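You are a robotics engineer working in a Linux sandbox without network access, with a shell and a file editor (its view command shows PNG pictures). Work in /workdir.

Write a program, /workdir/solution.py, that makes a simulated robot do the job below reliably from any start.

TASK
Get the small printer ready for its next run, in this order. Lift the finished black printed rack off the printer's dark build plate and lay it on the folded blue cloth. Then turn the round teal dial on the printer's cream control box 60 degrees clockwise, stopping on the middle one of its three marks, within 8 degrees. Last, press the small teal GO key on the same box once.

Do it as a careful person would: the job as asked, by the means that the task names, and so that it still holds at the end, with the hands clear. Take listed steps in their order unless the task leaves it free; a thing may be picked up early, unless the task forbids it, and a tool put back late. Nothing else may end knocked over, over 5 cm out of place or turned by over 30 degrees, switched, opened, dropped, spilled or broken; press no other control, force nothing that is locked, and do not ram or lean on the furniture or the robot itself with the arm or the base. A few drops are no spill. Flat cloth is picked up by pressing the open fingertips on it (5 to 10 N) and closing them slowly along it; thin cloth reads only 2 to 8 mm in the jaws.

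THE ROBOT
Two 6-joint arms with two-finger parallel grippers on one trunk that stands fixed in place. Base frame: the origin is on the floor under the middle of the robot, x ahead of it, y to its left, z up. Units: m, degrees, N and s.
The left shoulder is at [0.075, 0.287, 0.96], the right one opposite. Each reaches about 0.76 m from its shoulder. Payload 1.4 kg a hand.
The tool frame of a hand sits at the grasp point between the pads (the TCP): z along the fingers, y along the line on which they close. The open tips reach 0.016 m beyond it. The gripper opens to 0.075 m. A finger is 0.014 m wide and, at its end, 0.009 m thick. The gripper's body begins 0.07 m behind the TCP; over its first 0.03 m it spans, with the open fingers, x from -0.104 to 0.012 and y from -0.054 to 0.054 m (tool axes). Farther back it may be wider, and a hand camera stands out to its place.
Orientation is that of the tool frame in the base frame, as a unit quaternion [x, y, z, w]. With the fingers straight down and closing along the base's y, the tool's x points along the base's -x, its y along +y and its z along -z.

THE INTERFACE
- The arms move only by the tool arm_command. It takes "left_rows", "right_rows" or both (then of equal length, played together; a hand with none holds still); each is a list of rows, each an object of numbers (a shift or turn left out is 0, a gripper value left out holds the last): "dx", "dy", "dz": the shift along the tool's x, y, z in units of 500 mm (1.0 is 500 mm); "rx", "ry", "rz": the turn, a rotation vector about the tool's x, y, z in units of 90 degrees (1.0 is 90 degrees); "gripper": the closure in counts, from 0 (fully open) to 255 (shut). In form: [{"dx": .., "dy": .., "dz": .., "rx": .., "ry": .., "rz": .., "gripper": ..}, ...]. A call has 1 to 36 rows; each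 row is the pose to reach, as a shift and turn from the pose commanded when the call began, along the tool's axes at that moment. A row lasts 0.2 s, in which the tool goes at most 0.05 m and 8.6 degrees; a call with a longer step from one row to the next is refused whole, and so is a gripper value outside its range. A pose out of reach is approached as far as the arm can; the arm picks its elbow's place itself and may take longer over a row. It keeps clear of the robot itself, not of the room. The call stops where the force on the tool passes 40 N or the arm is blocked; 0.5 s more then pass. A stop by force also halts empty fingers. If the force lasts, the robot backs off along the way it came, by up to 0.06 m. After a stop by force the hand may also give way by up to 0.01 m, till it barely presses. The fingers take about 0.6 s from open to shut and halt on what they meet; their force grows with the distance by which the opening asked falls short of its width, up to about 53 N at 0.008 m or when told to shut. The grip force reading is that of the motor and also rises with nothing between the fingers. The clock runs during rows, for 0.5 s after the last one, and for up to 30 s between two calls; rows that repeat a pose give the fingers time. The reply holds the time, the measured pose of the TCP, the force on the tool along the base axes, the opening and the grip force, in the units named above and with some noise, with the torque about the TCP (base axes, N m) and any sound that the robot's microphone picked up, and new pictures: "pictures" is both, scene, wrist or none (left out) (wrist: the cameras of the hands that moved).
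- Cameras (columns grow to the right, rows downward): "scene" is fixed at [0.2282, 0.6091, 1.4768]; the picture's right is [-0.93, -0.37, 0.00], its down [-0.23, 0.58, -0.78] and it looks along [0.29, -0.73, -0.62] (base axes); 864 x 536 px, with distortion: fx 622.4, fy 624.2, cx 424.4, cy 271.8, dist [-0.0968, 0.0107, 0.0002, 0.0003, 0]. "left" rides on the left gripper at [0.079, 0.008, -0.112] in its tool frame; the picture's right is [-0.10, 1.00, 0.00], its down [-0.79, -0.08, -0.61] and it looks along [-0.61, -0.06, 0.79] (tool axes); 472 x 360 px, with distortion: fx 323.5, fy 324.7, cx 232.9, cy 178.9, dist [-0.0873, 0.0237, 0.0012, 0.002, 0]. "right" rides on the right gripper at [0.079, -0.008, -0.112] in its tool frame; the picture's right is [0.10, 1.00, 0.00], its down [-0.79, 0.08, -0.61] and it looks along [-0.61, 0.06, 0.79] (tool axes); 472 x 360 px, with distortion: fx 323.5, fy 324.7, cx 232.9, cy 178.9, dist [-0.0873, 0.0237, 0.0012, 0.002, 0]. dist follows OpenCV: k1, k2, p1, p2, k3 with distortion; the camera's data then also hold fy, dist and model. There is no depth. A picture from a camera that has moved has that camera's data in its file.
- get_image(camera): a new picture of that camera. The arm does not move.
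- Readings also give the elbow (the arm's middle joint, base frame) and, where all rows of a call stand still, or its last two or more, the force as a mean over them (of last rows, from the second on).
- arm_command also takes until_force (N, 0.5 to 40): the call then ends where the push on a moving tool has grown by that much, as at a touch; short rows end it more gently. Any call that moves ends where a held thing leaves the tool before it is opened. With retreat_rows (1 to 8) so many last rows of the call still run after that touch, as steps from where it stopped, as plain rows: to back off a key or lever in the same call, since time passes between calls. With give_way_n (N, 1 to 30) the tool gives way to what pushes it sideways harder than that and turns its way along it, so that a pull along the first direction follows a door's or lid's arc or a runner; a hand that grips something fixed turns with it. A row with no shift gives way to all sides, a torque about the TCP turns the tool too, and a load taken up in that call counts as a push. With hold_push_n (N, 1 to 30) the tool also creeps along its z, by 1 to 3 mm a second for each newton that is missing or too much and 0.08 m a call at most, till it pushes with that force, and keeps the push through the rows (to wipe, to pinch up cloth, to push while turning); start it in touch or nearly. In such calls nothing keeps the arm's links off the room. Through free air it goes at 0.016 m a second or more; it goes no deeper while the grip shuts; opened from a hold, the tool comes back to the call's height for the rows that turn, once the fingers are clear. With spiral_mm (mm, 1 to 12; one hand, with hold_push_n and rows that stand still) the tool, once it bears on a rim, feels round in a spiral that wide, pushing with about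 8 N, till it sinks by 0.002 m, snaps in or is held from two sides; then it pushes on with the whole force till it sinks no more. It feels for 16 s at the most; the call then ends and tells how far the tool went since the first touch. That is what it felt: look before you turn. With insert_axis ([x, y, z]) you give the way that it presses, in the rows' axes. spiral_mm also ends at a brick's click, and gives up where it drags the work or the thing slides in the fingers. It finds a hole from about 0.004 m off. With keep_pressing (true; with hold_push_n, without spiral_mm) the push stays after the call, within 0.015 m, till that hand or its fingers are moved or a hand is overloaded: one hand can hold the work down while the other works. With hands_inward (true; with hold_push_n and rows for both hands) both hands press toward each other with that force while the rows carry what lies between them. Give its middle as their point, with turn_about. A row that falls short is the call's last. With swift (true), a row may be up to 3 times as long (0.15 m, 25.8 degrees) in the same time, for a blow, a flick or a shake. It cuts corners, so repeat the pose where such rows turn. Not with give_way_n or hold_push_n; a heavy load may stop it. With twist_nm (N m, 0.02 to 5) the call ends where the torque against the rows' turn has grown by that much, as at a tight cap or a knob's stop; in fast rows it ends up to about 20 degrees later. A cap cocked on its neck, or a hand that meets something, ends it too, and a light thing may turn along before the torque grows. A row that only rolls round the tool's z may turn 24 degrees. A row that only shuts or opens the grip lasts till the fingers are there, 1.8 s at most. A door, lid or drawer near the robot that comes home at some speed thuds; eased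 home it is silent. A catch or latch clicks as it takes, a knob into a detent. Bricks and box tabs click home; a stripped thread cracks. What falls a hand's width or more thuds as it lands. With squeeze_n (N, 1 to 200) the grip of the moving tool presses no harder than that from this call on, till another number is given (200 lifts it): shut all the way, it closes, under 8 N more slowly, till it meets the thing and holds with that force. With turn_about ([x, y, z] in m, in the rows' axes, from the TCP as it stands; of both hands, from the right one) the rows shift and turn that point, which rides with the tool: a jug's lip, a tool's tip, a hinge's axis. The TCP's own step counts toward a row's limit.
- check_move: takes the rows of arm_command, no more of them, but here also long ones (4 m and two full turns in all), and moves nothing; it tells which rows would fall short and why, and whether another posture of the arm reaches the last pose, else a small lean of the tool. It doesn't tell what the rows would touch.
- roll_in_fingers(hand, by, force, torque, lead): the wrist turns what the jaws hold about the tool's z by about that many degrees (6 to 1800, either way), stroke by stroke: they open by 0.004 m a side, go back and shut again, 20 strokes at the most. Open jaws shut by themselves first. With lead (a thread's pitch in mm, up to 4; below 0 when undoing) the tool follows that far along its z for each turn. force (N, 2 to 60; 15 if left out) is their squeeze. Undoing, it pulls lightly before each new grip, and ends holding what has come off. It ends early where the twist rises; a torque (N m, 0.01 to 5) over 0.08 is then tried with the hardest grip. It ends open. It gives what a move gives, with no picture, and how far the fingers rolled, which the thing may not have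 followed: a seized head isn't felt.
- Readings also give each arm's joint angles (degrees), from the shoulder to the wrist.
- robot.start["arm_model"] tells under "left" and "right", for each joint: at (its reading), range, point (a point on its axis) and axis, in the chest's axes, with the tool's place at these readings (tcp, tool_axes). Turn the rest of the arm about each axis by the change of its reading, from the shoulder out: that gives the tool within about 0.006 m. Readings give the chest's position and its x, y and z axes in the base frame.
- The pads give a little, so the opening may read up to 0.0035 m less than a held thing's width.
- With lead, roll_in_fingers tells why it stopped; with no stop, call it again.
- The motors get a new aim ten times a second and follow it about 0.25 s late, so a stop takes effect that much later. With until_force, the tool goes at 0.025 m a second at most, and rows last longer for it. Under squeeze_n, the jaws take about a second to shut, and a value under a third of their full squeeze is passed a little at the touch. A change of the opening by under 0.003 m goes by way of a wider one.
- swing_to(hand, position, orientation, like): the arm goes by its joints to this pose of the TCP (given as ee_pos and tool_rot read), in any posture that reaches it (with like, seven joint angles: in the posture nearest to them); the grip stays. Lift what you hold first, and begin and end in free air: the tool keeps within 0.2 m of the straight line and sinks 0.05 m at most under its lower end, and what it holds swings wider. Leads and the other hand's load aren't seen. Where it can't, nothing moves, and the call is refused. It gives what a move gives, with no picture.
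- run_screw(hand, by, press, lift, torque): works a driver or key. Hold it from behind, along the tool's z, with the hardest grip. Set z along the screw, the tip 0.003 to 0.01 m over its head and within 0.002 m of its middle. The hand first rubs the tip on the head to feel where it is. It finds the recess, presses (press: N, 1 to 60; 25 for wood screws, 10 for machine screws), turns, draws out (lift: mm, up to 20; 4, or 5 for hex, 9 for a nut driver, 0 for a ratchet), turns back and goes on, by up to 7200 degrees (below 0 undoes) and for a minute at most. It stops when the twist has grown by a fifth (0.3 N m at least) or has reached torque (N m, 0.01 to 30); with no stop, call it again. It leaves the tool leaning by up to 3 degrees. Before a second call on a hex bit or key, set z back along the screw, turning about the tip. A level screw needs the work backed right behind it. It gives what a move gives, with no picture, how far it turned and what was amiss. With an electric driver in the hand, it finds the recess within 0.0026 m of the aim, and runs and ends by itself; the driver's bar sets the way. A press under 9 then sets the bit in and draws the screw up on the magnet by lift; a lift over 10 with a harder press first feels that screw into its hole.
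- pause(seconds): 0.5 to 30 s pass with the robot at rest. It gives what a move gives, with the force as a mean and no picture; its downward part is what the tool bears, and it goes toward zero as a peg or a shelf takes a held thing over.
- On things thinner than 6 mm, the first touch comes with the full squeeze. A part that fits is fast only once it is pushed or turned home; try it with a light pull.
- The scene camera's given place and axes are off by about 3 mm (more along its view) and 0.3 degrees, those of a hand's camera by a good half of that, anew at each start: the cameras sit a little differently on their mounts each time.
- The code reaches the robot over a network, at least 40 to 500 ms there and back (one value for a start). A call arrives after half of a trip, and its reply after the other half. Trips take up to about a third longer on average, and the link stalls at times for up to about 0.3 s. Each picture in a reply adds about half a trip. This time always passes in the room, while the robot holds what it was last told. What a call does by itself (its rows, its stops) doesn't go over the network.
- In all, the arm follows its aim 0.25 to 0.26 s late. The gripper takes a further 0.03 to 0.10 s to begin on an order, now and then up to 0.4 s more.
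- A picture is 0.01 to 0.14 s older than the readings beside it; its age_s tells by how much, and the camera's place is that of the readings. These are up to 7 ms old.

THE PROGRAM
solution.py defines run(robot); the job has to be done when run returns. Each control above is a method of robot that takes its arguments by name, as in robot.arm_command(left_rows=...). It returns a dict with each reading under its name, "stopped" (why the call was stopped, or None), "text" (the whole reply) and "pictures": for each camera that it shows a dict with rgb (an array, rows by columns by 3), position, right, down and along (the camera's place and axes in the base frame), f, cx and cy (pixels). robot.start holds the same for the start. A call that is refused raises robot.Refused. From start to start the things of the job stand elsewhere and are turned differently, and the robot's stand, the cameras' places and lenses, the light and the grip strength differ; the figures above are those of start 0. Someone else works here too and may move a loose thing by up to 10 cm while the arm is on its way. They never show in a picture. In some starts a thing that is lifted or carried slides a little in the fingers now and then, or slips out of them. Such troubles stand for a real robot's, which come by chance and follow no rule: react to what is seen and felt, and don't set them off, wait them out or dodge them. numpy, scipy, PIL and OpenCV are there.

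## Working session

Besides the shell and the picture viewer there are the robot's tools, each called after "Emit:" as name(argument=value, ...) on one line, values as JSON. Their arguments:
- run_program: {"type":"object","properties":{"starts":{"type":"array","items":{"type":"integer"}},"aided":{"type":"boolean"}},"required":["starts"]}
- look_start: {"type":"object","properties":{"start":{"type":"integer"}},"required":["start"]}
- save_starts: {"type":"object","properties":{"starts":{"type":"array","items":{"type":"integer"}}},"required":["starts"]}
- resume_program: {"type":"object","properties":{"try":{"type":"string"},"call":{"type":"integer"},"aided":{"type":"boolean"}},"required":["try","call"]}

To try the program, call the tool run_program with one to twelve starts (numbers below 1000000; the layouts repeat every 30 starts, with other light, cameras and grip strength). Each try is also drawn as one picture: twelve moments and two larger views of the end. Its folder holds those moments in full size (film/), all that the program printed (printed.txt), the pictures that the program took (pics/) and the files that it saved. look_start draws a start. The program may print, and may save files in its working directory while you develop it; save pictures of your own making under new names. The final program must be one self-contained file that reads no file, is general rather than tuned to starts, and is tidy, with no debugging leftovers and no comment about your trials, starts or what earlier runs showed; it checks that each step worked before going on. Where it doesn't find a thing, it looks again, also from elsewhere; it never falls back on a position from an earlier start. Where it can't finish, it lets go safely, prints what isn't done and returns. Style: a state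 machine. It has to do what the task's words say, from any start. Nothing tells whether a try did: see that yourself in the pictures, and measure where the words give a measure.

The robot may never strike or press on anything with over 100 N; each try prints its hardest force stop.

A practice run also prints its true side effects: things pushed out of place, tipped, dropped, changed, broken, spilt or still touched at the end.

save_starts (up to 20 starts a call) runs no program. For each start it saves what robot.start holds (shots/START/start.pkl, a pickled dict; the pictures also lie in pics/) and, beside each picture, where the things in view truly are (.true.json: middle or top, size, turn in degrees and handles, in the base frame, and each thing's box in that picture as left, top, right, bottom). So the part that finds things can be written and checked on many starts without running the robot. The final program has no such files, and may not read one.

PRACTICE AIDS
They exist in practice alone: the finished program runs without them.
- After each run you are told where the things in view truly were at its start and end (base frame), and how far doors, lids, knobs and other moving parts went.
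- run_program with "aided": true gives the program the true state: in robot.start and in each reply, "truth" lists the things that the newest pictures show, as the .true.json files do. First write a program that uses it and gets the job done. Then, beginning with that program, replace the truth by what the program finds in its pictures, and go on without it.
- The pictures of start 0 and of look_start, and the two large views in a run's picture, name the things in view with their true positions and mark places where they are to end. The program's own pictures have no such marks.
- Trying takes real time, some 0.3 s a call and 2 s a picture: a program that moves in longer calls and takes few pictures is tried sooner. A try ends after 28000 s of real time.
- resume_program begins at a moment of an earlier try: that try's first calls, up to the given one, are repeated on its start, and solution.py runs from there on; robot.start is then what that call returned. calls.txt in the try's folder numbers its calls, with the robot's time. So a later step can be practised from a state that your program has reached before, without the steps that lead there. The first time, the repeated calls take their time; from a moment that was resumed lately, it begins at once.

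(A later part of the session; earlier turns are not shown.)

```bash
cd /workdir; ls; ls dev dev/src; wc -l dev/src/*.py; cat dev/b.sh; cat dev/rec.py
```

```text
dev
pics
runs
shots
solution.py
start0
dev:
b.sh
build.sh
cal1.pkl
cal1.py
cal2.pkl
cal2.py
cal3.py
cal4.py
cal5.py
cal6.pkl
cal6.py
col1.py
drop.py
drop2.py
e1.py
e2.py
e3.py
e4.py
ex_base.py
fall_data.py
falls.pkl
geo1.py
geo2.py
inj_data.py
k1.py
k2.py
k3.py
k4.py
kin.py
l2.py
l3.py
l5.py
lg.py
ln.py
mk.sh
mkres.py
o1.py
o2.py
o3.py
o4.py
o5.py
o6.py
o7.py
ov.py
ov0.png
ov12.png
ov18.png
ov2.py
ov24.png
ov30.png
ov36.png
ov6.png
rec.py
rp.py
scams.pkl
sheet.py
src
src_v1
src_v2
t1.py
t10.py
t11.py
t12.py
t13.py
t14.py
t2.py
t3.py
t4.py
t5.py
t6.py
t7.py
t8.py
t9.py
tk.py
track.py
truth.py
v1.py
v2.py
v3.py
v4.py
v5.py
vis0.py
x1.py
x2.py
xk1.py
xk2.py
xk3.py
xk4.py
xk5.py
xkb.py
xs1.py
xs2.py
xs3.py
z.png

dev/src:
10_head.py
20_models.py
30_kin.py
40_vision.py
45_things.py
50_survey.py
60_arm.py
70_plans.py
80_job.py
  114 dev/src/10_head.py
   76 dev/src/20_models.py
   96 dev/src/30_kin.py
  225 dev/src/40_vision.py
  183 dev/src/45_things.py
   84 dev/src/50_survey.py
  299 dev/src/60_arm.py
  119 dev/src/70_plans.py
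  384 dev/src/80_job.py
 1580 total
cd /workdir; cat dev/src/*.py dev/rec.py > solution.py; python -c "import ast;ast.parse(open(\"solution.py\").read())"


# ---- dev recorder
import pickle as _pickle, time as _time, traceback as _tb
_run = run
class _Rec:
    def __init__(s, robot):
        s.robot = robot; s.start = robot.start; s.Refused = robot.Refused; s.log = [("start", {}, robot.start)]
    def __getattr__(s, name):
        def call(**kw):
            r = getattr(s.robot, name)(**kw)
            s.log.append((name, kw, r))
            return r
        return call
NOTES = []
def note(tag, **kw):
    NOTES.append((tag, len(_REC.log), kw))
def run(robot):
    global _REC
    _REC = _Rec(robot)
    try:
        _run(_REC)
    except Exception:
        _tb.print_exc()
        print(_tb.format_exc())
    finally:
        _pickle.dump((_REC.log, NOTES), open("log.pkl", "wb"))
```

```bash
cd /workdir; cat dev/src/00* dev/src/10* dev/src/20*
```

```text
"""Get the small printer ready for its next run.

The job is a state machine (see Job): find the printer, lay the rack on the cloth, turn the
dial to its middle mark, press GO once, and take the hands away.

The arms' readings are off by degrees, so every picture of the control panel also serves to
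calibrate the camera and the arm that took it (see Survey). All planning is done in the printer's
frame: origin on the floor under the dial, x into the desk, y to the left, z up.
Lengths are in metres and angles in radians unless a name says otherwise.
"""
from collections import Counter

import cv2
import numpy as np
from scipy.ndimage import map_coordinates
from scipy.optimize import least_squares
from scipy.spatial.transform import Rotation

DEG = np.pi / 180
X, Y, Z = np.eye(3)
HANDS = ("left", "right")


class Trouble(Exception):
    """A step did not work out as planned."""


# ---------------------------------------------------------------- poses and shapes

def unit(v):
    return v / np.linalg.norm(v, axis=-1, keepdims=True)


def pose(axes=np.eye(3), origin=(0, 0, 0)):
    """4 x 4 pose; like most helpers here it also takes stacks of values."""
    axes, origin = np.asarray(axes, float), np.asarray(origin, float)
    T = np.zeros(np.broadcast_shapes(axes.shape[:-2], origin.shape[:-1]) + (4, 4))
    T[..., :3, :3], T[..., :3, 3], T[..., 3, 3] = axes, origin, 1
    return T


def shift(v):
    return pose(origin=v)


def turn(rotvec):
    rotvec = np.asarray(rotvec, float)
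    axes = Rotation.from_rotvec(rotvec.reshape(-1, 3)).as_matrix()
    return pose(axes.reshape(rotvec.shape[:-1] + (3, 3)))


def yawed(angle):
    return turn(np.multiply.outer(angle, Z))


def above(T, height):
    return shift(np.multiply.outer(height, Z)) @ T


def inv(T):
    back = np.swapaxes(T[..., :3, :3], -1, -2)
    return pose(back, -np.einsum("...ij,...j->...i", back, T[..., :3, 3]))


def apply(T, points):
    return np.asarray(points, float) @ np.swapaxes(T[..., :3, :3], -1, -2) + (
        T[:3, 3] if T.ndim == 2 else T[..., None, :3, 3])


def from_vector(v):
    """Pose from six numbers: a rotation vector and a shift."""
    return shift(v[..., 3:6]) @ turn(v[..., :3])


def to_vector(T):
    rotvec = Rotation.from_matrix(T[..., :3, :3].reshape(-1, 3, 3)).as_rotvec()
    return np.concatenate([rotvec.reshape(T.shape[:-2] + (3,)), T[..., :3, 3]], -1)


def between(A, B, share):
    """Poses on the straight way from A to B."""
    return A @ from_vector(np.multiply.outer(share, to_vector(inv(A) @ B)))


def yaw_of(T):
    return np.arctan2(T[..., 1, 0], T[..., 0, 0])


def wrap(angle, period=2 * np.pi):
    return (angle + period / 2) % period - period / 2


def grid(*axes):
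    """All combinations of the given values, one flat array for each."""
    return [a.ravel() for a in np.meshgrid(*axes, indexing="ij")]


def rectangle(x0, x1, y0, y1):
    return np.array([(x0, y0), (x1, y0), (x1, y1), (x0, y1)])


def circle(radius, count=24):
    angles = np.arange(count) * 2 * np.pi / count
    return radius * np.c_[np.cos(angles), np.sin(angles)]


def level(polygon, z):
    return np.c_[polygon, np.full(len(polygon), z)]


def prism(polygon, z0, z1):
    return np.vstack([level(polygon, z0), level(polygon, z1)])


# ---------------------------------------------------------------- the things of the job

DESK_Z, PLATE_Z, CLOTH_Z = 0.760, 0.850, 0.780
DESK_EDGE_X = -0.112
PLATE = (-0.029, 0.211, -0.347, -0.093)

# The control panel slopes by 20 degrees. Its own frame lies at the foot of the dial.
PANEL = shift((0, 0, 0.799)) @ turn(-20 * DEG * Y)
DIAL_RADIUS, DIAL_TOP, POINTER_TOP = 0.0164, 0.010, 0.011
DIAL_MIDDLE_MARK = 0.0                  # pointer angle about the panel's z; it starts at +60 degrees
GO_KEY = np.array([-0.012, -0.048, 0.0012])
PANEL_PARTS = [apply(PANEL, part) for part in (
    level(rectangle(0.04415, 0.07977, -0.05875, 0.03487), -0.0009),     # display
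    prism(circle(DIAL_RADIUS), 0.0001, DIAL_TOP),                       # dial
    prism(rectangle(-0.0165, -0.0075, -0.055, -0.041), -0.001, 0.0012),  # GO key
    prism(rectangle(0.0155, 0.0245, -0.0585, -0.0415), -0.001, 0.0012))]  # TYPE key
PANEL_POINTS = np.vstack([PANEL_PARTS[0], PANEL_PARTS[1][24::6], PANEL_PARTS[2][4:], PANEL_PARTS[3][4:]])

# The rack is a slab with five teeth. Its frame: x along it, y toward the teeth, z from its underside.
RACK_LENGTH, RACK_WIDTH, RACK_HEIGHT = 0.168, 0.063, 0.020
RACK_SLAB = np.array([(-0.083, -0.0315), (0.070, -0.0315), (0.084, -0.013), (0.084, 0.006), (-0.083, 0.006)])
RACK_TOOTH = np.array([(-0.081, 0.006), (-0.054, 0.006), (-0.064, 0.0285), (-0.083, 0.0315)])
RACK_FACES = [level(RACK_SLAB, 0.0155)] + [level(RACK_TOOTH + (0.034 * k, 0), 0.019) for k in range(5)]
RACK_BOX = prism(rectangle(-0.084, 0.084, -0.0315, 0.0315), 0, RACK_HEIGHT)
RACK_BALLS = level(np.transpose(grid(np.linspace(-0.076, 0.076, 6), (-0.024, 0.024))), RACK_HEIGHT / 2)
UPTURN = shift(RACK_HEIGHT * Z) @ turn(np.pi * X)       # lays it on its back in the same place

CLOTH_SIDE = 0.164
CLOTH_AREA, CLOTH_STEP = (-0.18, 0.24, -0.06, 0.56), 0.002      # the part of the desk that is searched for it

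# Boxes as (frame, low corner, high corner): what a fallen rack may rest on, and all that the arms keep clear of.
CONTROL_BOX = (PANEL, (-0.034, -0.068, -0.06), (0.089, 0.044, 0.001))
SUPPORTS = [
    CONTROL_BOX,
    (PANEL, (-0.017, -0.017, 0.0), (0.017, 0.017, DIAL_TOP)),           # dial
    (pose(), (DESK_EDGE_X, -1.5, 0.62), (0.8, 1.5, DESK_Z)),            # desk
    (pose(), (PLATE[0], PLATE[2], 0.7), (0.45, PLATE[3], PLATE_Z)),     # bed and build plate
    (pose(), (0.19, -0.087, 0.7), (0.25, -0.033, 0.826)),               # motor at the foot of the gantry
]
FURNITURE = SUPPORTS + [
    (pose(), (-0.055, -0.33, 0.7), (0.0, -0.11, 0.826)),                # front of the bed's frame
    (pose(), (0.212, -0.42, 0.7), (0.40, 0.14, 1.25)),                  # gantry
    (pose(), (0.165, -0.142, 0.933), (0.23, -0.086, 1.05)),             # print head
    (pose(), (0.13, -0.13, 1.05), (0.25, 0.13, 1.35)),                  # arch of the feed tube
    (pose(), (0.16, 0.06, 0.95), (0.30, 0.14, 1.1)),                    # its way down to the spool
    (pose(), (0.165, 0.13, 0.7), (0.8, 1.5, 0.85)),                     # spool and loose things
    (pose(), (0.0, 0.50, 0.7), (0.8, 1.5, 0.80)),                       # tools farther along the desk
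    (pose(), (0.33, 0.48, 0.7), (0.8, 1.5, 1.10)),                      # filament dryer
    (pose(), (-0.11, -0.50, 0.7), (0.8, -0.37, 0.80)),                  # cords beside the printer
    (pose(), (0.05, -1.5, 0.7), (0.8, -0.48, 1.6)),                     # the neighbouring printer
]
# Until the printer is found, the arms stay close to the robot and high up (base frame).
UNSEEN_ROOM = [(pose(), (0.1, -2, 0), (2, 2, 0.90)), (pose(), (0.44, -2, 0), (2, 2, 2))]
# The robot's cross-beam and mast, in the base frame.
TRUNK = [((-0.10, -0.43, 0.0), (0.175, 0.43, 0.86)), ((-0.05, -0.04, 0.8), (0.03, 0.04, 2.0))]
# What falls on the sloping control box hits its keys and slides off the desk, so the rack is
# carried past behind the box, with its middle on this line.
PASSAGE = np.array([(0.106, -0.115, 0.895), (0.120, 0.065, 0.885)])
LENGTHWISE, ANY_YAW = np.r_[-16:9:8, 164:189:8] * DEG, np.arange(0, 360, 10) * DEG      # how it may be turned there


def cloth_box(cloth):
    return cloth, (-CLOTH_SIDE / 2, -CLOTH_SIDE / 2, DESK_Z - CLOTH_Z), (CLOTH_SIDE / 2, CLOTH_SIDE / 2, 0)


def box_gaps(points, boxes):
    """Distance from each point to the nearest box."""
    nearest = np.inf
    for frame, low, high in boxes:
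        local = (points - frame[:3, 3]) @ frame[:3, :3]
        outside = np.maximum(np.subtract(low, local), np.subtract(local, high))
        gap = np.linalg.norm(np.maximum(outside, 0), axis=-1) + np.minimum(outside.max(-1), 0)
        nearest = np.minimum(nearest, gap)
    return nearest

cat: 'dev/src/00*': No such file or directory
```

```bash
cd /workdir; cat dev/src/30* dev/src/40* 
```

```text
# ---------------------------------------------------------------- the arm

# Joint values: azimuth, shoulder, elbow bend (0 is straight), wrist pitch, wrist swing, roll.
# An arm's root frame lies on its first axis at the height of the shoulder.
SHOULDER_OUT, UPPER_ARM, FOREARM, WRIST, FOREARM_KINK = 0.02, 0.264, 0.2522, 0.074, 13.76 * DEG
HUB_TO_TCP = np.array([0.044, 0, 0.1663])
JOINT_LOW = np.array([-140, -80, 14, -85, -84, -114]) * DEG
JOINT_HIGH = np.array([140, 112, 155, 85, 84, 114]) * DEG
FULL_OPENING, TIP_REACH, TIP_HALF_WIDTH = 0.075, 0.016, 0.007
FINGERTIP_BALLS = 6


def _fingers(opening):
    """Outline of each finger (tool frame) at its tip, its waist and its root."""
    half = opening / 2
    cuts = ((TIP_REACH, -0.007, 0.007, 0.0, 0.006), (-0.020, -0.042, 0.009, -0.001, 0.016),
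            (-0.050, -0.104, 0.012, -0.003, 0.035), (-0.066, -0.104, 0.012, -0.003, 0.035))
    return [[level(rectangle(x0, x1, side * (half + y0), side * (half + y1)), z) for z, x0, x1, y0, y1 in cuts]
            for side in (-1, 1)]


def _hand_balls(opening):
    """Balls (x, y, z, radius) in the tool frame that stand for the hand; fingertips first."""
    half = opening / 2
    balls = [(x, s * (half + 0.004), 0.011, 0.005) for x in (-0.003, 0.003) for s in (-1, 1)]
    balls += [(x, s * (half + 0.008), -0.022, 0.006) for x in (0.004, -0.036) for s in (-1, 1)]
    for s in (-1, 1):
        balls += [(x, s * (half + 0.025), -0.056, 0.011) for x in (0.002, -0.048, -0.096)]
        balls += [(x, s * 0.022, -0.072, 0.014) for x in (-0.002, -0.048, -0.092)]
    balls += [(-0.044, 0, z, 0.031) for z in (-0.105, -0.14, -0.175)] + [(-0.08, 0, -0.098, 0.02)]
    balls += [(0.088, 0, -0.118, 0.02), (0.055, 0, -0.121, 0.009), (0.025, 0, -0.121, 0.009)]
    return np.array(balls)


def _chain(q):
    """Tool pose and the balls (centres, radii) of the links, in the root frame."""
    azimuth, shoulder, bend, pitch, swing, roll = (q[..., i, None] for i in range(6))
    out, across = np.cos(azimuth) * X + np.sin(azimuth) * Y, np.cos(azimuth) * Y - np.sin(azimuth) * X

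    def heading(angle):
        return np.sin(angle) * out + np.cos(angle) * Z

    start = SHOULDER_OUT * out
    elbow = start + UPPER_ARM * heading(shoulder)
    wrist = elbow + FOREARM * heading(shoulder + bend)
    slope = shoulder + bend + FOREARM_KINK + pitch
    hub, inward = wrist + WRIST * heading(slope), heading(slope + np.pi / 2)
    z = np.cos(swing) * heading(slope) + np.sin(swing) * across
    x = np.cos(roll) * inward + np.sin(roll) * np.cross(z, inward)
    tool = pose(np.stack([x, np.cross(z, x), z], -1), hub + HUB_TO_TCP[0] * x + HUB_TO_TCP[2] * z)
    knee = elbow + 0.06 * heading(shoulder + bend + FOREARM_KINK - np.pi / 2)
    centres = [start + (elbow - start) * t for t in (0.35, 0.7, 1)]
    centres += [knee + (wrist - knee) * t for t in (0, 0.25, 0.5, 0.75, 1)] + [hub - 0.07 * inward]
    return tool, np.stack(centres, -2), np.array([0.045, 0.045, 0.055, 0.05, 0.04, 0.04, 0.04, 0.045, 0.045])


def forward(q):
    return _chain(q)[0]


def inverse(T):
    """Joint values for a tool pose in the root frame; out of reach, the bend comes out as 0."""
    x, z = T[..., :3, 0], T[..., :3, 2]
    hub = T[..., :3, 3] - T[..., :3, :3] @ HUB_TO_TCP
    azimuth = np.arctan2(hub[..., 1], hub[..., 0])
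    out = np.cos(azimuth)[..., None] * X + np.sin(azimuth)[..., None] * Y
    slope = np.arctan2((z * out).sum(-1), z[..., 2]) % (2 * np.pi)
    swing = np.arcsin(np.clip((z * np.cross(Z, out)).sum(-1), -1, 1))
    far = (hub * out).sum(-1) - SHOULDER_OUT - WRIST * np.sin(slope)
    high = hub[..., 2] - WRIST * np.cos(slope)
    bend = np.arccos(np.clip((far ** 2 + high ** 2 - UPPER_ARM ** 2 - FOREARM ** 2) / (2 * UPPER_ARM * FOREARM), -1, 1))
    shoulder = np.arctan2(far, high) - np.arctan2(FOREARM * np.sin(bend), UPPER_ARM + FOREARM * np.cos(bend))
    inward = np.cos(slope)[..., None] * out - np.sin(slope)[..., None] * Z
    roll = np.arctan2((np.cross(inward, x) * z).sum(-1), (inward * x).sum(-1))
    return np.stack([azimuth, shoulder, bend, slope - shoulder - bend - FOREARM_KINK, swing, roll], -1)


def joint_room(q):
    """How far the joints are from their nearest limit; negative beyond it."""
    return np.minimum(q - JOINT_LOW, JOINT_HIGH - q).min(-1)


def arm_balls(root, q, opening):
    """Centres and radii of the balls that stand for an arm; fingertips first."""
    tool, centres, radii = _chain(q)
    hand = _hand_balls(opening)
    centres = np.concatenate([apply(tool, hand[:, :3]), centres], -2)
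    return apply(root, centres), np.r_[hand[:, 3], radii]


def hand_solids(opening):
    """Convex pieces (tool frame) of the hand that its own camera sees."""
    pieces = [np.vstack(cuts[i:i + 2]) for cuts in _fingers(opening) for i in range(3)]
    return pieces + [prism(rectangle(-0.104, 0.012, -0.075, 0.075), -0.075, -0.060)]


# ---------------------------------------------------------------- pictures

class View:
    """A picture together with its camera's pose in the printer's frame."""

    def __init__(self, picture, place):
        self.place = place
        self.rgb = np.asarray(picture["rgb"], np.float32)
        self.white = np.percentile(self.rgb[::4, ::4].mean(-1), 95)
        self.focal = np.array([picture["f"], picture.get("fy", picture["f"])])
        self.centre = np.array([picture["cx"], picture["cy"]])
        self.dist = np.asarray(picture.get("dist", np.zeros(5)), float)
        self.free = np.ones(self.rgb.shape[:2], np.float32)     # 0 where the robot hides the room
        self.free[:3], self.free[-3:], self.free[:, :3], self.free[:, -3:] = 0, 0, 0, 0
        self._edges = {}

    def edges(self, blur):
        if blur not in self._edges:
            self._edges[blur] = edge_field(self.rgb, self.free, blur)
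        return self._edges[blur]

    def pixels(self, local):
        """Pixels of points given in the camera's frame."""
        flat = local[..., :2] / np.maximum(local[..., 2:], 1e-3)
        x, y = np.clip(flat[..., 0], -3, 3), np.clip(flat[..., 1], -3, 3)
        k1, k2, p1, p2, k3 = self.dist
        r2 = np.minimum(x * x + y * y, 1.5)
        gain = 1 + r2 * (k1 + r2 * (k2 + r2 * k3))
        bent = np.stack([x * gain + 2 * p1 * x * y + p2 * (r2 + 2 * x * x),
                         y * gain + p1 * (r2 + 2 * y * y) + 2 * p2 * x * y], -1)
        return bent * self.focal + self.centre

    def project(self, points, place=None):
        return self.pixels(apply(inv(self.place if place is None else place), points))

    def ray(self, pixel):
        matrix = np.array([[self.focal[0], 0, self.centre[0]], [0, self.focal[1], self.centre[1]], [0, 0, 1]])
        flat = cv2.undistortPoints(np.array([[pixel]], float), matrix, self.dist).ravel()
        return self.place[:3, :3] @ unit(np.r_[flat, 1])

    def hide_solid(self, local, rim=3):
        """Mask a convex solid given in the camera's frame."""
        hull = cv2.convexHull(np.int32(self.pixels(local)))
        cv2.fillConvexPoly(self.free, hull, 0)
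        cv2.polylines(self.free, [hull], True, 0, 2 * rim)

    def hide_balls(self, centres, radii):
        for local, radius in zip(apply(inv(self.place), centres), radii):
            if local[2] > radius:
                self.hide_solid(local + level(circle(radius, 12), 0))

    def sample(self, image, pixels):
        where = [pixels[..., 1], pixels[..., 0]]
        if image.ndim == 2:
            return map_coordinates(image, where, order=1)
        return np.stack([map_coordinates(image[..., c], where, order=1) for c in range(image.shape[2])], -1)

    def plan(self, surface, bounds, step):
        """A surface seen square on (rows along its x, columns along its y), and where it is well in sight."""
        xs, ys = np.arange(bounds[0], bounds[1], step), np.arange(bounds[2], bounds[3], step)
        points = apply(surface, level(np.transpose(grid(xs, ys)), 0)).reshape(len(xs), len(ys), 3)
        pixels = np.float32(self.project(points))
        rgb, free = (cv2.remap(image, pixels, None, cv2.INTER_LINEAR) for image in (self.rgb, self.free))
        return rgb, (free > 0.99) & (unit(self.place[:3, 3] - points) @ surface[:3, 2] > 0.25)


def tealness(rgb):
    red, green, blue = np.moveaxis(rgb + 5, -1, 0)
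    return ((green - red) / (green + red) > 0.14) & (abs(green - blue) / (green + blue) < 0.13) & (green > 35)


def blueness(rgb):
    red, green, blue = np.moveaxis(rgb + 5, -1, 0)
    return (blue > 1.45 * red) & (blue > 1.28 * green) & (blue > 35)


# ---------------------------------------------------------------- the control panel

def _panel_probes():
    """Spots on the panel that should look cream, dark and teal."""
    cream = [(x, y) for x in (-0.025, 0.040) for y in (-0.056, -0.04, -0.02, 0.0, 0.02, 0.036)]
    cream += [(0.004, -0.048), (-0.008, -0.029), (-0.008, 0.029), (0.004, -0.03), (0.031, -0.05)]
    dark = [(x, y) for x in (0.050, 0.074) for y in (-0.052, -0.032, -0.012, 0.008, 0.028)]
    teal = np.vstack([level(circle(0.009, 6), DIAL_TOP), [GO_KEY + 0.0045 * Y * s for s in (-1, 1)]])
    return [apply(PANEL, spots) for spots in (level(np.array(cream), -0.001), level(np.array(dark), -0.001), teal)]


PANEL_PROBES = _panel_probes()
DIAL_MIDDLE = apply(PANEL, (0, 0, 0.7 * DIAL_TOP))


def panel_likeness(view, places):
    """How much the picture looks like the panel (0 to 1) from each of these camera poses."""
    cream, dark, teal = (view.sample(view.rgb, view.project(spots, places)) for spots in PANEL_PROBES)
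    seen = [view.sample(view.free, view.project(spots, places)) for spots in PANEL_PROBES]
    white = np.maximum(np.median(cream[..., 0], -1, keepdims=True), 60)
    fits = [(cream[..., 0] > 0.72 * white) & (cream[..., 2] < 1.2 * cream[..., 0]),
            dark[..., 0] < 0.68 * white, tealness(teal)]
    return np.prod([((fit * s).sum(-1) + 0.5) / (s.sum(-1) + 1 + 0.2 * (1 - s).sum(-1))
                    for fit, s in zip(fits, seen)], 0) ** 0.5


def teal_spots(view):
    """Rays toward teal blobs, with the distance at which each would be as large as the dial."""
    mask = (tealness(cv2.blur(view.rgb, (2, 2))) & (view.free > 0)).astype(np.uint8)
    _, _, stats, centres = cv2.connectedComponentsWithStats(cv2.morphologyEx(mask, cv2.MORPH_CLOSE, np.ones((5, 5))))
    return [(view.ray(centre - 0.5), view.focal[0] * DIAL_RADIUS / np.sqrt(area / np.pi))
            for centre, area in zip(centres[1:], stats[1:, cv2.CC_STAT_AREA]) if area >= 30]


def search_panel(view):
    """Camera poses from which the picture may show the panel, the likeliest first.

    Only the height and the slope of view.place are relied on, and those loosely.
    """
    found = []
    for ray, size_distance in teal_spots(view):
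        distance = (DIAL_MIDDLE[2] - view.place[2, 3]) / min(ray[2], -0.05)
        if 0.5 < size_distance / distance < 2.2:
            scale, yaw = grid(np.array([0.88, 0.94, 1, 1.06, 1.13]), np.arange(0, 360, 4) * DEG)
            places = shift(DIAL_MIDDLE) @ yawed(yaw) @ pose(view.place[:3, :3], -np.outer(scale * distance, ray))
            likeness = panel_likeness(view, places) - 0.3 * abs(scale - 1)
            found.append((likeness.max(), places[likeness >= likeness.max() - 1e-6]))
    return [places[len(places) // 2] for score, places in sorted(found, key=lambda f: -f[0])[:3] if score > 0.5]


def aim_at_panel(view):
    """Camera poses near view.place that are turned so as to put the dial on a teal blob."""
    wanted = DIAL_MIDDLE - view.place[:3, 3]
    places = []
    for ray, size_distance in teal_spots(view):
        axis = np.cross(ray, unit(wanted))
        if np.linalg.norm(axis) < 14 * DEG and 0.6 < size_distance / np.linalg.norm(wanted) < 2:
            rolls = turn(np.outer(np.arange(-8, 9, 2) * DEG, unit(wanted)))
            options = shift(view.place[:3, 3]) @ rolls @ turn(axis) @ pose(view.place[:3, :3])
            likeness = panel_likeness(view, options)
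            best = options[likeness >= likeness.max() - 1e-6]
            places.append((likeness.max(), best[len(best) // 2]))
    return [place for score, place in sorted(places, key=lambda p: -p[0])[:2] if score > 0.4]


def _outline(view, place, solid):
    """Points on the outline of a convex solid as the camera sees it, with outward normals."""
    corners = view.project(solid, place)
    hull = cv2.convexHull(corners.astype(np.float32), returnPoints=False).ravel()
    trim = 1.5 if len(solid) <= 8 else 0
    points, normals = [], []
    for i, j in zip(hull, np.roll(hull, -1)):
        side = corners[j] - corners[i]
        length = np.hypot(*side)
        if length > 2 * trim + 1:
            normal = np.array([side[1], -side[0]]) / length
            count = int(np.clip((length - 2 * trim) / 3, 1, 30))
            for t in (trim + (np.arange(count) + 0.5) / count * (length - 2 * trim)) / length:
                points.append(solid[i] + t * (solid[j] - solid[i]))
                normals.append(normal * np.sign(normal @ (corners[i] - corners[hull].mean(0))))
    return np.reshape(points, (-1, 3)), np.reshape(normals, (-1, 2))


def _panel_edges(view, place, reach):
    """Outline points of the panel's parts and the dark-to-cream edges found next to them."""
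    points, normals = map(np.vstack, zip(*(_outline(view, place, part) for part in PANEL_PARTS)))
    pixels = view.project(points, place)
    steps = np.arange(-reach - 2, reach + 2.1, 0.5)
    line = pixels[:, None] + normals[:, None] * steps[:, None]
    aside = normals[:, None, ::-1] * (-1, 1)
    profile = sum(view.sample(view.rgb[..., 0], line + k * aside) for k in (-1, 0, 1)) / 3
    rise, rows = profile[:, 4:] - profile[:, :-4], np.arange(len(points))
    peak = rise[:, 2:-2].argmax(1) + 2
    weights = np.maximum(np.stack([rise[rows, peak + k] for k in range(-2, 3)], 1) - rise[rows, peak, None] / 2, 0)
    offsets = steps[peak + 2] + weights @ np.arange(-1, 1.1, 0.5) / (weights.sum(1) + 1e-9)
    found = pixels + normals * offsets[:, None]
    good = (rise[rows, peak] > 0.13 * profile.max(1) + 5) & (view.sample(view.free, found) > 0.99)
    return points[good], normals[good], found[good], len(points)


def fit_panel(view, place):
    """Refine a camera pose on the panel's edges.

    Returns the pose and the information matrix of its error (a small motion in the printer's
    frame about the dial), or None where the picture does not bear the fit out.
    """
    centred, size = shift(DIAL_MIDDLE), view.focal[0] / np.linalg.norm(place[:3, 3] - DIAL_MIDDLE)
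    hold = np.array([1 / 0.06] * 3 + [1 / 0.01] * 3 + [3])
    for reach in np.maximum(np.array([0.007, 0.005, 0.003, 0.0015, 0.001]) * size, 2):
        points, normals, found, wanted = _panel_edges(view, place, reach)
        if len(points) < 25:
            return None

        def misses(v):
            moved = centred @ from_vector(v) @ inv(centred) @ place
            return np.r_[((view.project(points, moved) - found) * normals).sum(1) + v[6], v * hold]

        fit = least_squares(misses, np.zeros(7), loss="cauchy", f_scale=reach / 6, x_scale=1 / hold, max_nfev=25)
        place = centred @ from_vector(fit.x) @ inv(centred) @ place
    close = abs(fit.fun[:-7]) < 0.6
    if close.sum() < max(25, 0.4 * wanted) or close.mean() < 0.7 or panel_likeness(view, place) < 0.6:
        return None
    slopes = np.vstack([fit.jac[:-7][close] / 0.25, np.diag(hold)])
    return place, np.linalg.inv(np.linalg.inv(slopes.T @ slopes)[:6, :6])


def pointer_angle(view):
    """Angle of the dial's white pointer about the panel's z, or None where it is not clearly seen."""
    spots = np.transpose(grid(*[np.linspace(-0.014, 0.014, 113)] * 2))
    spots = spots[np.linalg.norm(spots, axis=1) < 0.014]
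    pixels = view.project(apply(PANEL, level(spots, POINTER_TOP)))
    red = view.sample(view.rgb[..., 0], pixels)
    glow = red - np.median(red)
    if view.sample(view.free, pixels).min() < 0.99 or glow.max() < 0.4 * np.median(red):
        return None
    weights, spots = np.maximum(glow - 0.4 * glow.max(), 0), spots @ (1, 1j)
    middle = np.average(spots, weights=weights)
    skew = wrap(np.angle(weights @ (spots - middle) ** 2) / 2 - np.angle(middle), np.pi)
    clear = abs(skew) < 5 * DEG and abs(middle) > 0.007 and abs(np.angle(middle)) < 70 * DEG
    return np.angle(middle) + skew / 2 if clear else None


def display_text(view):
    """The display's lettering as a pattern that can be compared with another, or None where it is hidden."""
    rgb, shown = view.plan(PANEL, (0.050, 0.074, -0.054, 0.030), 0.0005)
    letters = cv2.GaussianBlur(rgb[..., 1], (0, 0), 1.5) - cv2.GaussianBlur(rgb[..., 1], (0, 0), 5)
    return unit(letters.ravel()) if shown.all() and letters.std() > 4 else None
```

```bash
cd /workdir; cat dev/src/45* dev/src/50* 
```

```text
# ---------------------------------------------------------------- the rack and the cloth

def edge_field(rgb, free, blur):
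    """Edges of brightness and colour as (cos, sin) of twice their normal's angle, whatever their contrast."""
    logs = np.log(rgb + 10)
    field = 0
    for channel in (logs.mean(-1), 2 * (logs[..., 2] - logs[..., 0])):
        down, right = np.gradient(cv2.GaussianBlur(channel, (0, 0), blur) * blur)
        field = field + (right + 1j * down) ** 2
    field = field / np.sqrt((abs(field) + 1e-9) * (cv2.GaussianBlur(abs(field), (0, 0), 2.5 * blur) + 0.02 ** 2))
    inside = cv2.erode(np.float32(free > 0.99), np.ones((5, 5)))
    return np.float32(np.dstack([field.real, field.imag]) * inside[..., None])


def _along(starts, ends, spacing=0.003):
    """Points spread over straight edges, each with its stretch of the edge as a vector."""
    points, stretches = [], []
    for start, end in zip(starts, ends):
        count = int(np.ceil(np.linalg.norm(end - start) / spacing))
        points += [start + (end - start) * (k + 0.5) / count for k in range(count)]
        stretches += [(end - start) / count] * count
    return np.array(points), np.array(stretches)


_TOPS = np.vstack(RACK_FACES), np.vstack([np.roll(face, -1, 0) for face in RACK_FACES])
_FEET = [corners * (1, 1, 0) for corners in _TOPS]
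RACK_TOP_EDGES = _along(*_TOPS, 0.001)
RACK_EDGES = _along(np.vstack([_TOPS[0], _FEET[0], _FEET[0]]), np.vstack([_TOPS[1], _FEET[1], _TOPS[0]]))
RACK_SPOTS = np.vstack([level(np.transpose(grid(np.linspace(-0.072, 0.062, 9), (-0.022, -0.012, -0.002))), 0.0155)]
                       + [tooth.mean(0) for tooth in RACK_FACES[1:]])
RACK_SKIN = prism(np.transpose(grid(np.linspace(-0.083, 0.083, 15), np.linspace(-0.031, 0.031, 4))), 0.001, 0.018)
RACK_CORE = np.vstack([prism(np.transpose(grid(np.linspace(-0.079, 0.067, 8), (-0.028, 0.003))), 0.003, 0.013),
                       prism(np.transpose(grid(np.linspace(-0.072, 0.064, 5), [0.025])), 0.003, 0.016)])


def _hidden_by_rack(points, eye):
    """Which of these points the rack hides from the eye (all in the rack's frame)."""
    hidden = np.zeros(len(points), bool)
    for face in RACK_FACES:
        normals = np.vstack([unit(np.cross(np.roll(face, -1, 0) - face, Z)), Z, -Z])
        limits = np.r_[(normals[:-2] * face).sum(1), face[0, 2], 0] - 0.0003
        rate = (eye - points) @ normals.T + 1e-12
        crossing = (limits - points @ normals.T) / rate
        hidden |= np.where(rate < 0, crossing, 0).max(1).clip(0) < np.where(rate > 0, crossing, 1).min(1)
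    return hidden


def _hidden_by_box(points, eye):
    """Which of these points the control box hides from the eye."""
    sight_lines = points[:, None] + unit(eye - points)[:, None] * np.arange(0.01, 0.1, 0.012)[:, None]
    return box_gaps(sight_lines, [CONTROL_BOX]).min(1) < -0.002


def apart(rack, other):
    """How far the rack's corners lie from where they are in another pose."""
    return np.linalg.norm(apply(rack, RACK_BOX) - apply(other, RACK_BOX), axis=1).max()


def lies_level(rack):
    return abs(rack[2, 2]) > np.cos(0.1 * DEG)


def distinct(racks, most=4):
    """The first few of these poses that differ from one another."""
    kept = []
    for rack in racks:
        if len(kept) < most and all(apart(rack, other) > 0.015 for other in kept):
            kept.append(rack)
    return kept


def rack_match(view, rack, moves, blur):
    """How well the picture's edges bear out the rack after each of some small moves, and the share in sight."""
    eye = view.place[:3, 3]
    shown = ~_hidden_by_rack(RACK_EDGES[0], apply(inv(rack), eye)) & ~_hidden_by_box(apply(rack, RACK_EDGES[0]), eye)
    points, stretches = RACK_EDGES[0][shown], RACK_EDGES[1][shown]
    pixels = view.project(apply(rack, points))
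    runs = (view.project(apply(rack, points + stretches)) - pixels) @ (1, 1j)
    normals = -runs ** 2 / (abs(runs) + 1e-9) / (abs(runs).sum() + 1e-9)
    field = view.sample(view.edges(blur), view.project(apply(rack @ moves, points)))
    return field[..., 0] @ normals.real + field[..., 1] @ normals.imag, view.sample(view.free, pixels) @ abs(normals)


def rack_brightness(view, rack):
    """Brightness of the place where the rack would be, as a share of the picture's white."""
    pixels = view.project(apply(rack, RACK_SPOTS))
    greys = view.sample(view.rgb, pixels).mean(-1)[view.sample(view.free, pixels) > 0.99]
    return np.percentile(greys, 75) / view.white if len(greys) > 5 else 1


def _nudge_rack(views, rack, size, count, random):
    """The best of some random moves of about that size, and its fit; a level rack stays on its surface."""
    freedom = np.array([0, 0, 12, 1, 1, 0] if lies_level(rack) else [20, 12, 12, 1, 1, 1])
    moves = from_vector(np.vstack([np.zeros(6), random.normal(size=(count, 6)) * freedom * size]))
    scales = [view.focal[0] / np.linalg.norm(view.place[:3, 3] - rack[:3, 3]) for view in views]
    fits, shares = zip(*(rack_match(view, rack, moves, max(1, round(0.5 * size * scale)))
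                         for view, scale in zip(views, scales)))
    return rack @ moves[sum(fits).argmax()], sum(fits).max() / max(sum(shares), 0.6)


def refine_rack(views, rack):
    """Move a rack to fit the pictures; returns its pose and how well it fits (0 to 1)."""
    random = np.random.default_rng(0)
    for size in np.geomspace(0.004, 0.0004, 6 if lies_level(rack) else 20):
        rack, fit = _nudge_rack(views, rack, size, 120, random)
    return rack, fit * np.clip(1.7 - 2 * min(rack_brightness(view, rack) for view in views), 0.5, 1)


def search_rack(views, surface, bounds, step=0.002):
    """Poses in which the rack may lie on a level surface, the likeliest first."""
    margin = 0.092
    area = np.add(bounds, (-margin, margin, -margin, margin))
    field = sum(edge_field(*view.plan(surface @ shift(0.017 * Z), area, step / 2), 2.0)[::2, ::2] for view in views)
    size = round(margin / step)
    found = []
    for rack in yawed(np.arange(0, 360, 3) * DEG):
        cells = np.int32(np.round(apply(rack, RACK_TOP_EDGES[0]) / step)) + size
        doubled = (unit(RACK_TOP_EDGES[1] @ rack[:2, :3].T) @ (1j, 1)) ** 2
        pattern = np.zeros((2 * size + 1, 2 * size + 1, 2), np.float32)
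        np.add.at(pattern, (cells[:, 0], cells[:, 1]), -np.c_[doubled.real, doubled.imag])
        _, score, _, (column, row) = cv2.minMaxLoc(cv2.matchTemplate(field, pattern, cv2.TM_CCORR))
        found.append((score, surface @ shift((bounds[0] + row * step, bounds[2] + column * step, 0)) @ rack))
    return distinct([rack for _, rack in sorted(found, key=lambda f: -f[0])])


def _resting_poses(held, supports, random, count=20000, step=0.003):
    """Poses, near one in which the rack was held, in which it has tipped until it rests on these boxes."""
    corner = held[:3, 3] * (1, 1, 0) + (-0.18, -0.18, DESK_Z - 0.03)
    cells = corner + step * np.stack(np.indices((120, 120, 45)), -1)
    relief = np.where(box_gaps(cells, supports) < 0.001, cells[..., 2], 0).max(-1)
    middles = held[:3, 3] + random.uniform(-0.07, 0.07, (count, 3))
    axes = yawed(yaw_of(held) + random.normal(0, 20 * DEG, count)) @ turn(random.normal(0, 15 * DEG, (count, 1)) * X)
    centring = shift(-RACK_HEIGHT / 2 * Z)
    for tipping in np.geomspace(15, 1, 20) * DEG:
        points = apply(shift(middles) @ axes @ centring, RACK_SKIN)
        rows, columns = np.int32((points - corner)[..., :2] / step + 0.5).clip(0, len(relief) - 1).transpose(2, 0, 1)
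        depths = relief[rows, columns] - points[..., 2]
        axes = turn(tipping * np.cross(Z, unit(middles - points[np.arange(count), depths.argmax(1)]))) @ axes
        middles[:, 2] += depths.max(1)
    return (shift(middles) @ axes @ centring)[middles[:, 2] > DESK_Z]


def search_fallen_rack(views, held, supports):
    """Poses in which a fallen rack may rest: dark in all pictures, and with the edges in the right places."""
    random = np.random.default_rng(0)
    racks = _resting_poses(held, supports, random)
    racks = racks[apply(racks, RACK_CORE)[..., 1].max(1) > PLATE[3] + 0.02]     # on the plate, all is dark
    racks, light = np.vstack([racks, racks @ UPTURN]), 0
    for view in views:
        shade = np.clip(4 * view.rgb.max(-1) / view.white - 1.4, 0, 1) - 0.15
        light = light + view.sample(shade * view.free, view.project(apply(racks, RACK_CORE))).mean(-1)
    fits = [_nudge_rack(views, rack, 0.003, 40, random) for rack in racks[np.argsort(light)[:200]]]
    return distinct([rack for rack, _ in sorted(fits, key=lambda fit: -fit[1])])


def cloth_evidence(views):
    """Seen from above over CLOTH_AREA: 1 where a picture shows blue, a little below 0 where all show something else."""
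    blue = shown = False
    for view in views:
        rgb, seen = view.plan(shift((CLOTH_Z - 0.006) * Z), CLOTH_AREA, CLOTH_STEP)
        blue, shown = blue | (blueness(rgb) & seen), shown | seen
    return np.float32(np.where(blue, 1, -0.2 * shown))


def cloth_match(evidence, cloth):
    """The mean evidence within a pose of the cloth: about the share of it that shows as blue."""
    spots = apply(cloth, level(np.transpose(grid(*[np.linspace(-0.49, 0.49, 50) * CLOTH_SIDE] * 2)), 0))
    return map_coordinates(evidence, (spots[:, :2] - CLOTH_AREA[::2]).T / CLOTH_STEP, order=1).mean()


def search_cloth(evidence):
    """The likeliest pose of the cloth."""
    size = round(0.75 * CLOTH_SIDE / CLOTH_STEP)
    offsets = level(np.transpose(grid(*[np.arange(-size, size + 1) * CLOTH_STEP] * 2)), 0)
    found = []
    for yaw in np.arange(0, 90, 3) * DEG:
        square = np.float32(abs(apply(yawed(-yaw), offsets)).max(1) < CLOTH_SIDE / 2).reshape(2 * size + 1, -1)
        scores = cv2.filter2D(evidence, -1, square / square.sum(), borderType=cv2.BORDER_CONSTANT)
        cell = np.array(np.unravel_index(scores.argmax(), scores.shape))
        found.append((scores.max(), shift(np.r_[CLOTH_AREA[::2] + cell * CLOTH_STEP, CLOTH_Z]) @ yawed(yaw)))
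    return max(found, key=lambda f: f[0])[1]


# ---------------------------------------------------------------- calibration

def picture_pose(picture):
    axes = np.transpose([picture["right"], picture["down"], picture["along"]])
    return pose(Rotation.from_matrix(axes).as_matrix(), picture["position"])


def tool_pose(reply, hand):
    return pose(Rotation.from_quat(reply[hand + "_tool_rot"]).as_matrix(), reply[hand + "_ee_pos"])


class Survey:
    """Where the printer stands and how the cameras and arms differ from their readings.

    One least-squares fit explains all pictures of the panel. Its unknowns: the printer's pose, the
    scene camera's mount and, for each arm, joint offsets, its root's mount and its camera's mount.
    """
    PRINTER, SCENE = slice(0, 6), slice(6, 12)
    ARM = {"left": 12, "right": 30}
    ARM_SPREAD = np.r_[np.array([1, 1, 1.5, 2.5, 2, 2.5]) * DEG, np.array([0.6, 0.6, 0.05]) * DEG, [0.007] * 3,
                       [0.2 * DEG] * 3, [0.0015] * 3]
    SPREAD = np.r_[1e-4, 1e-4, 1, 0.3, 0.3, 0.01, [0.3 * DEG] * 3, 0.003, 0.003, 0.005, ARM_SPREAD, ARM_SPREAD]
    UNEXPLAINED = np.diag(np.r_[[0.12 * DEG] * 3, [0.0005] * 3] ** 2)

    def __init__(self, start):
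        chest = pose(np.transpose(start["chest axes"]), start["chest position"])
        self.read_root, self.read_mount = {}, {}
        for hand in HANDS:
            axis, shoulder = start["arm_model"][hand]["point"][:2]
            self.read_root[hand] = shift(apply(chest, (axis[0], axis[1], shoulder[2])))
            self.read_mount[hand] = inv(tool_pose(start, hand)) @ picture_pose(start["pictures"][hand])
        self.rough = pose()             # the printer in the base frame, before the fit
        self.values = np.zeros(len(self.SPREAD))
        self.sightings = []

    def base(self, values=None):
        """The base frame, seen from the printer's."""
        return inv(self.rough @ from_vector((self.values if values is None else values)[..., self.PRINTER]))

    def arm(self, hand, values=None):
        """An arm's root in the printer's frame, its joint offsets and its camera in the tool frame."""
        own = (self.values if values is None else values)[..., self.ARM[hand]:self.ARM[hand] + 18]
        root = self.base(values) @ self.read_root[hand] @ from_vector(own[..., 6:12])
        return root, own[..., :6], self.read_mount[hand] @ from_vector(own[..., 12:])

    def tool(self, hand, reading, values=None):
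        """True tool pose in the printer's frame, from the pose that the motors read."""
        root, offsets, _ = self.arm(hand, values)
        local = inv(self.read_root[hand]) @ reading
        q = inverse(local)
        return root @ forward(q + offsets) @ inv(forward(q)) @ local

    def camera(self, name, reading, values=None):
        """True camera pose in the printer's frame, from the pose given with its picture."""
        if name == "scene":
            mount = from_vector((self.values if values is None else values)[..., self.SCENE])
            return self.base(values) @ reading @ mount
        return self.tool(name, reading @ inv(self.read_mount[name]), values) @ self.arm(name, values)[2]

    def add(self, name, reading, place, information):
        """Take in one sighting of the panel and fit everything anew."""
        if not self.sightings:
            whole = reading @ inv(place)
            dial = apply(whole, DIAL_MIDDLE)
            self.rough = shift((dial[0], dial[1], 0)) @ yawed(yaw_of(whole))
        weight = np.linalg.cholesky(np.linalg.inv(np.linalg.inv(information) + self.UNEXPLAINED))
        self.sightings.append((name, reading, place, weight))
        nudges = np.vstack([np.zeros(len(self.SPREAD)), np.diag(self.SPREAD) * 1e-4])
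        for _ in range(4):
            rows = [(self.values + nudges) / self.SPREAD]
            for sighting in self.sightings:
                miss = self._miss(self.values + nudges, *sighting)
                rows.append(miss / np.sqrt(1 + miss[0] @ miss[0] / 30))
            rows = np.hstack(rows)
            self.values = self.values - np.linalg.lstsq((rows[1:] - rows[0]).T / 1e-4, rows[0], rcond=None)[0] * self.SPREAD

    def _miss(self, values, name, reading, place, weight):
        centred = shift(DIAL_MIDDLE)
        return to_vector(inv(centred) @ self.camera(name, reading, values) @ inv(place) @ centred) @ weight

    def count(self, name):
        return sum(sighting[0] == name for sighting in self.sightings)
```

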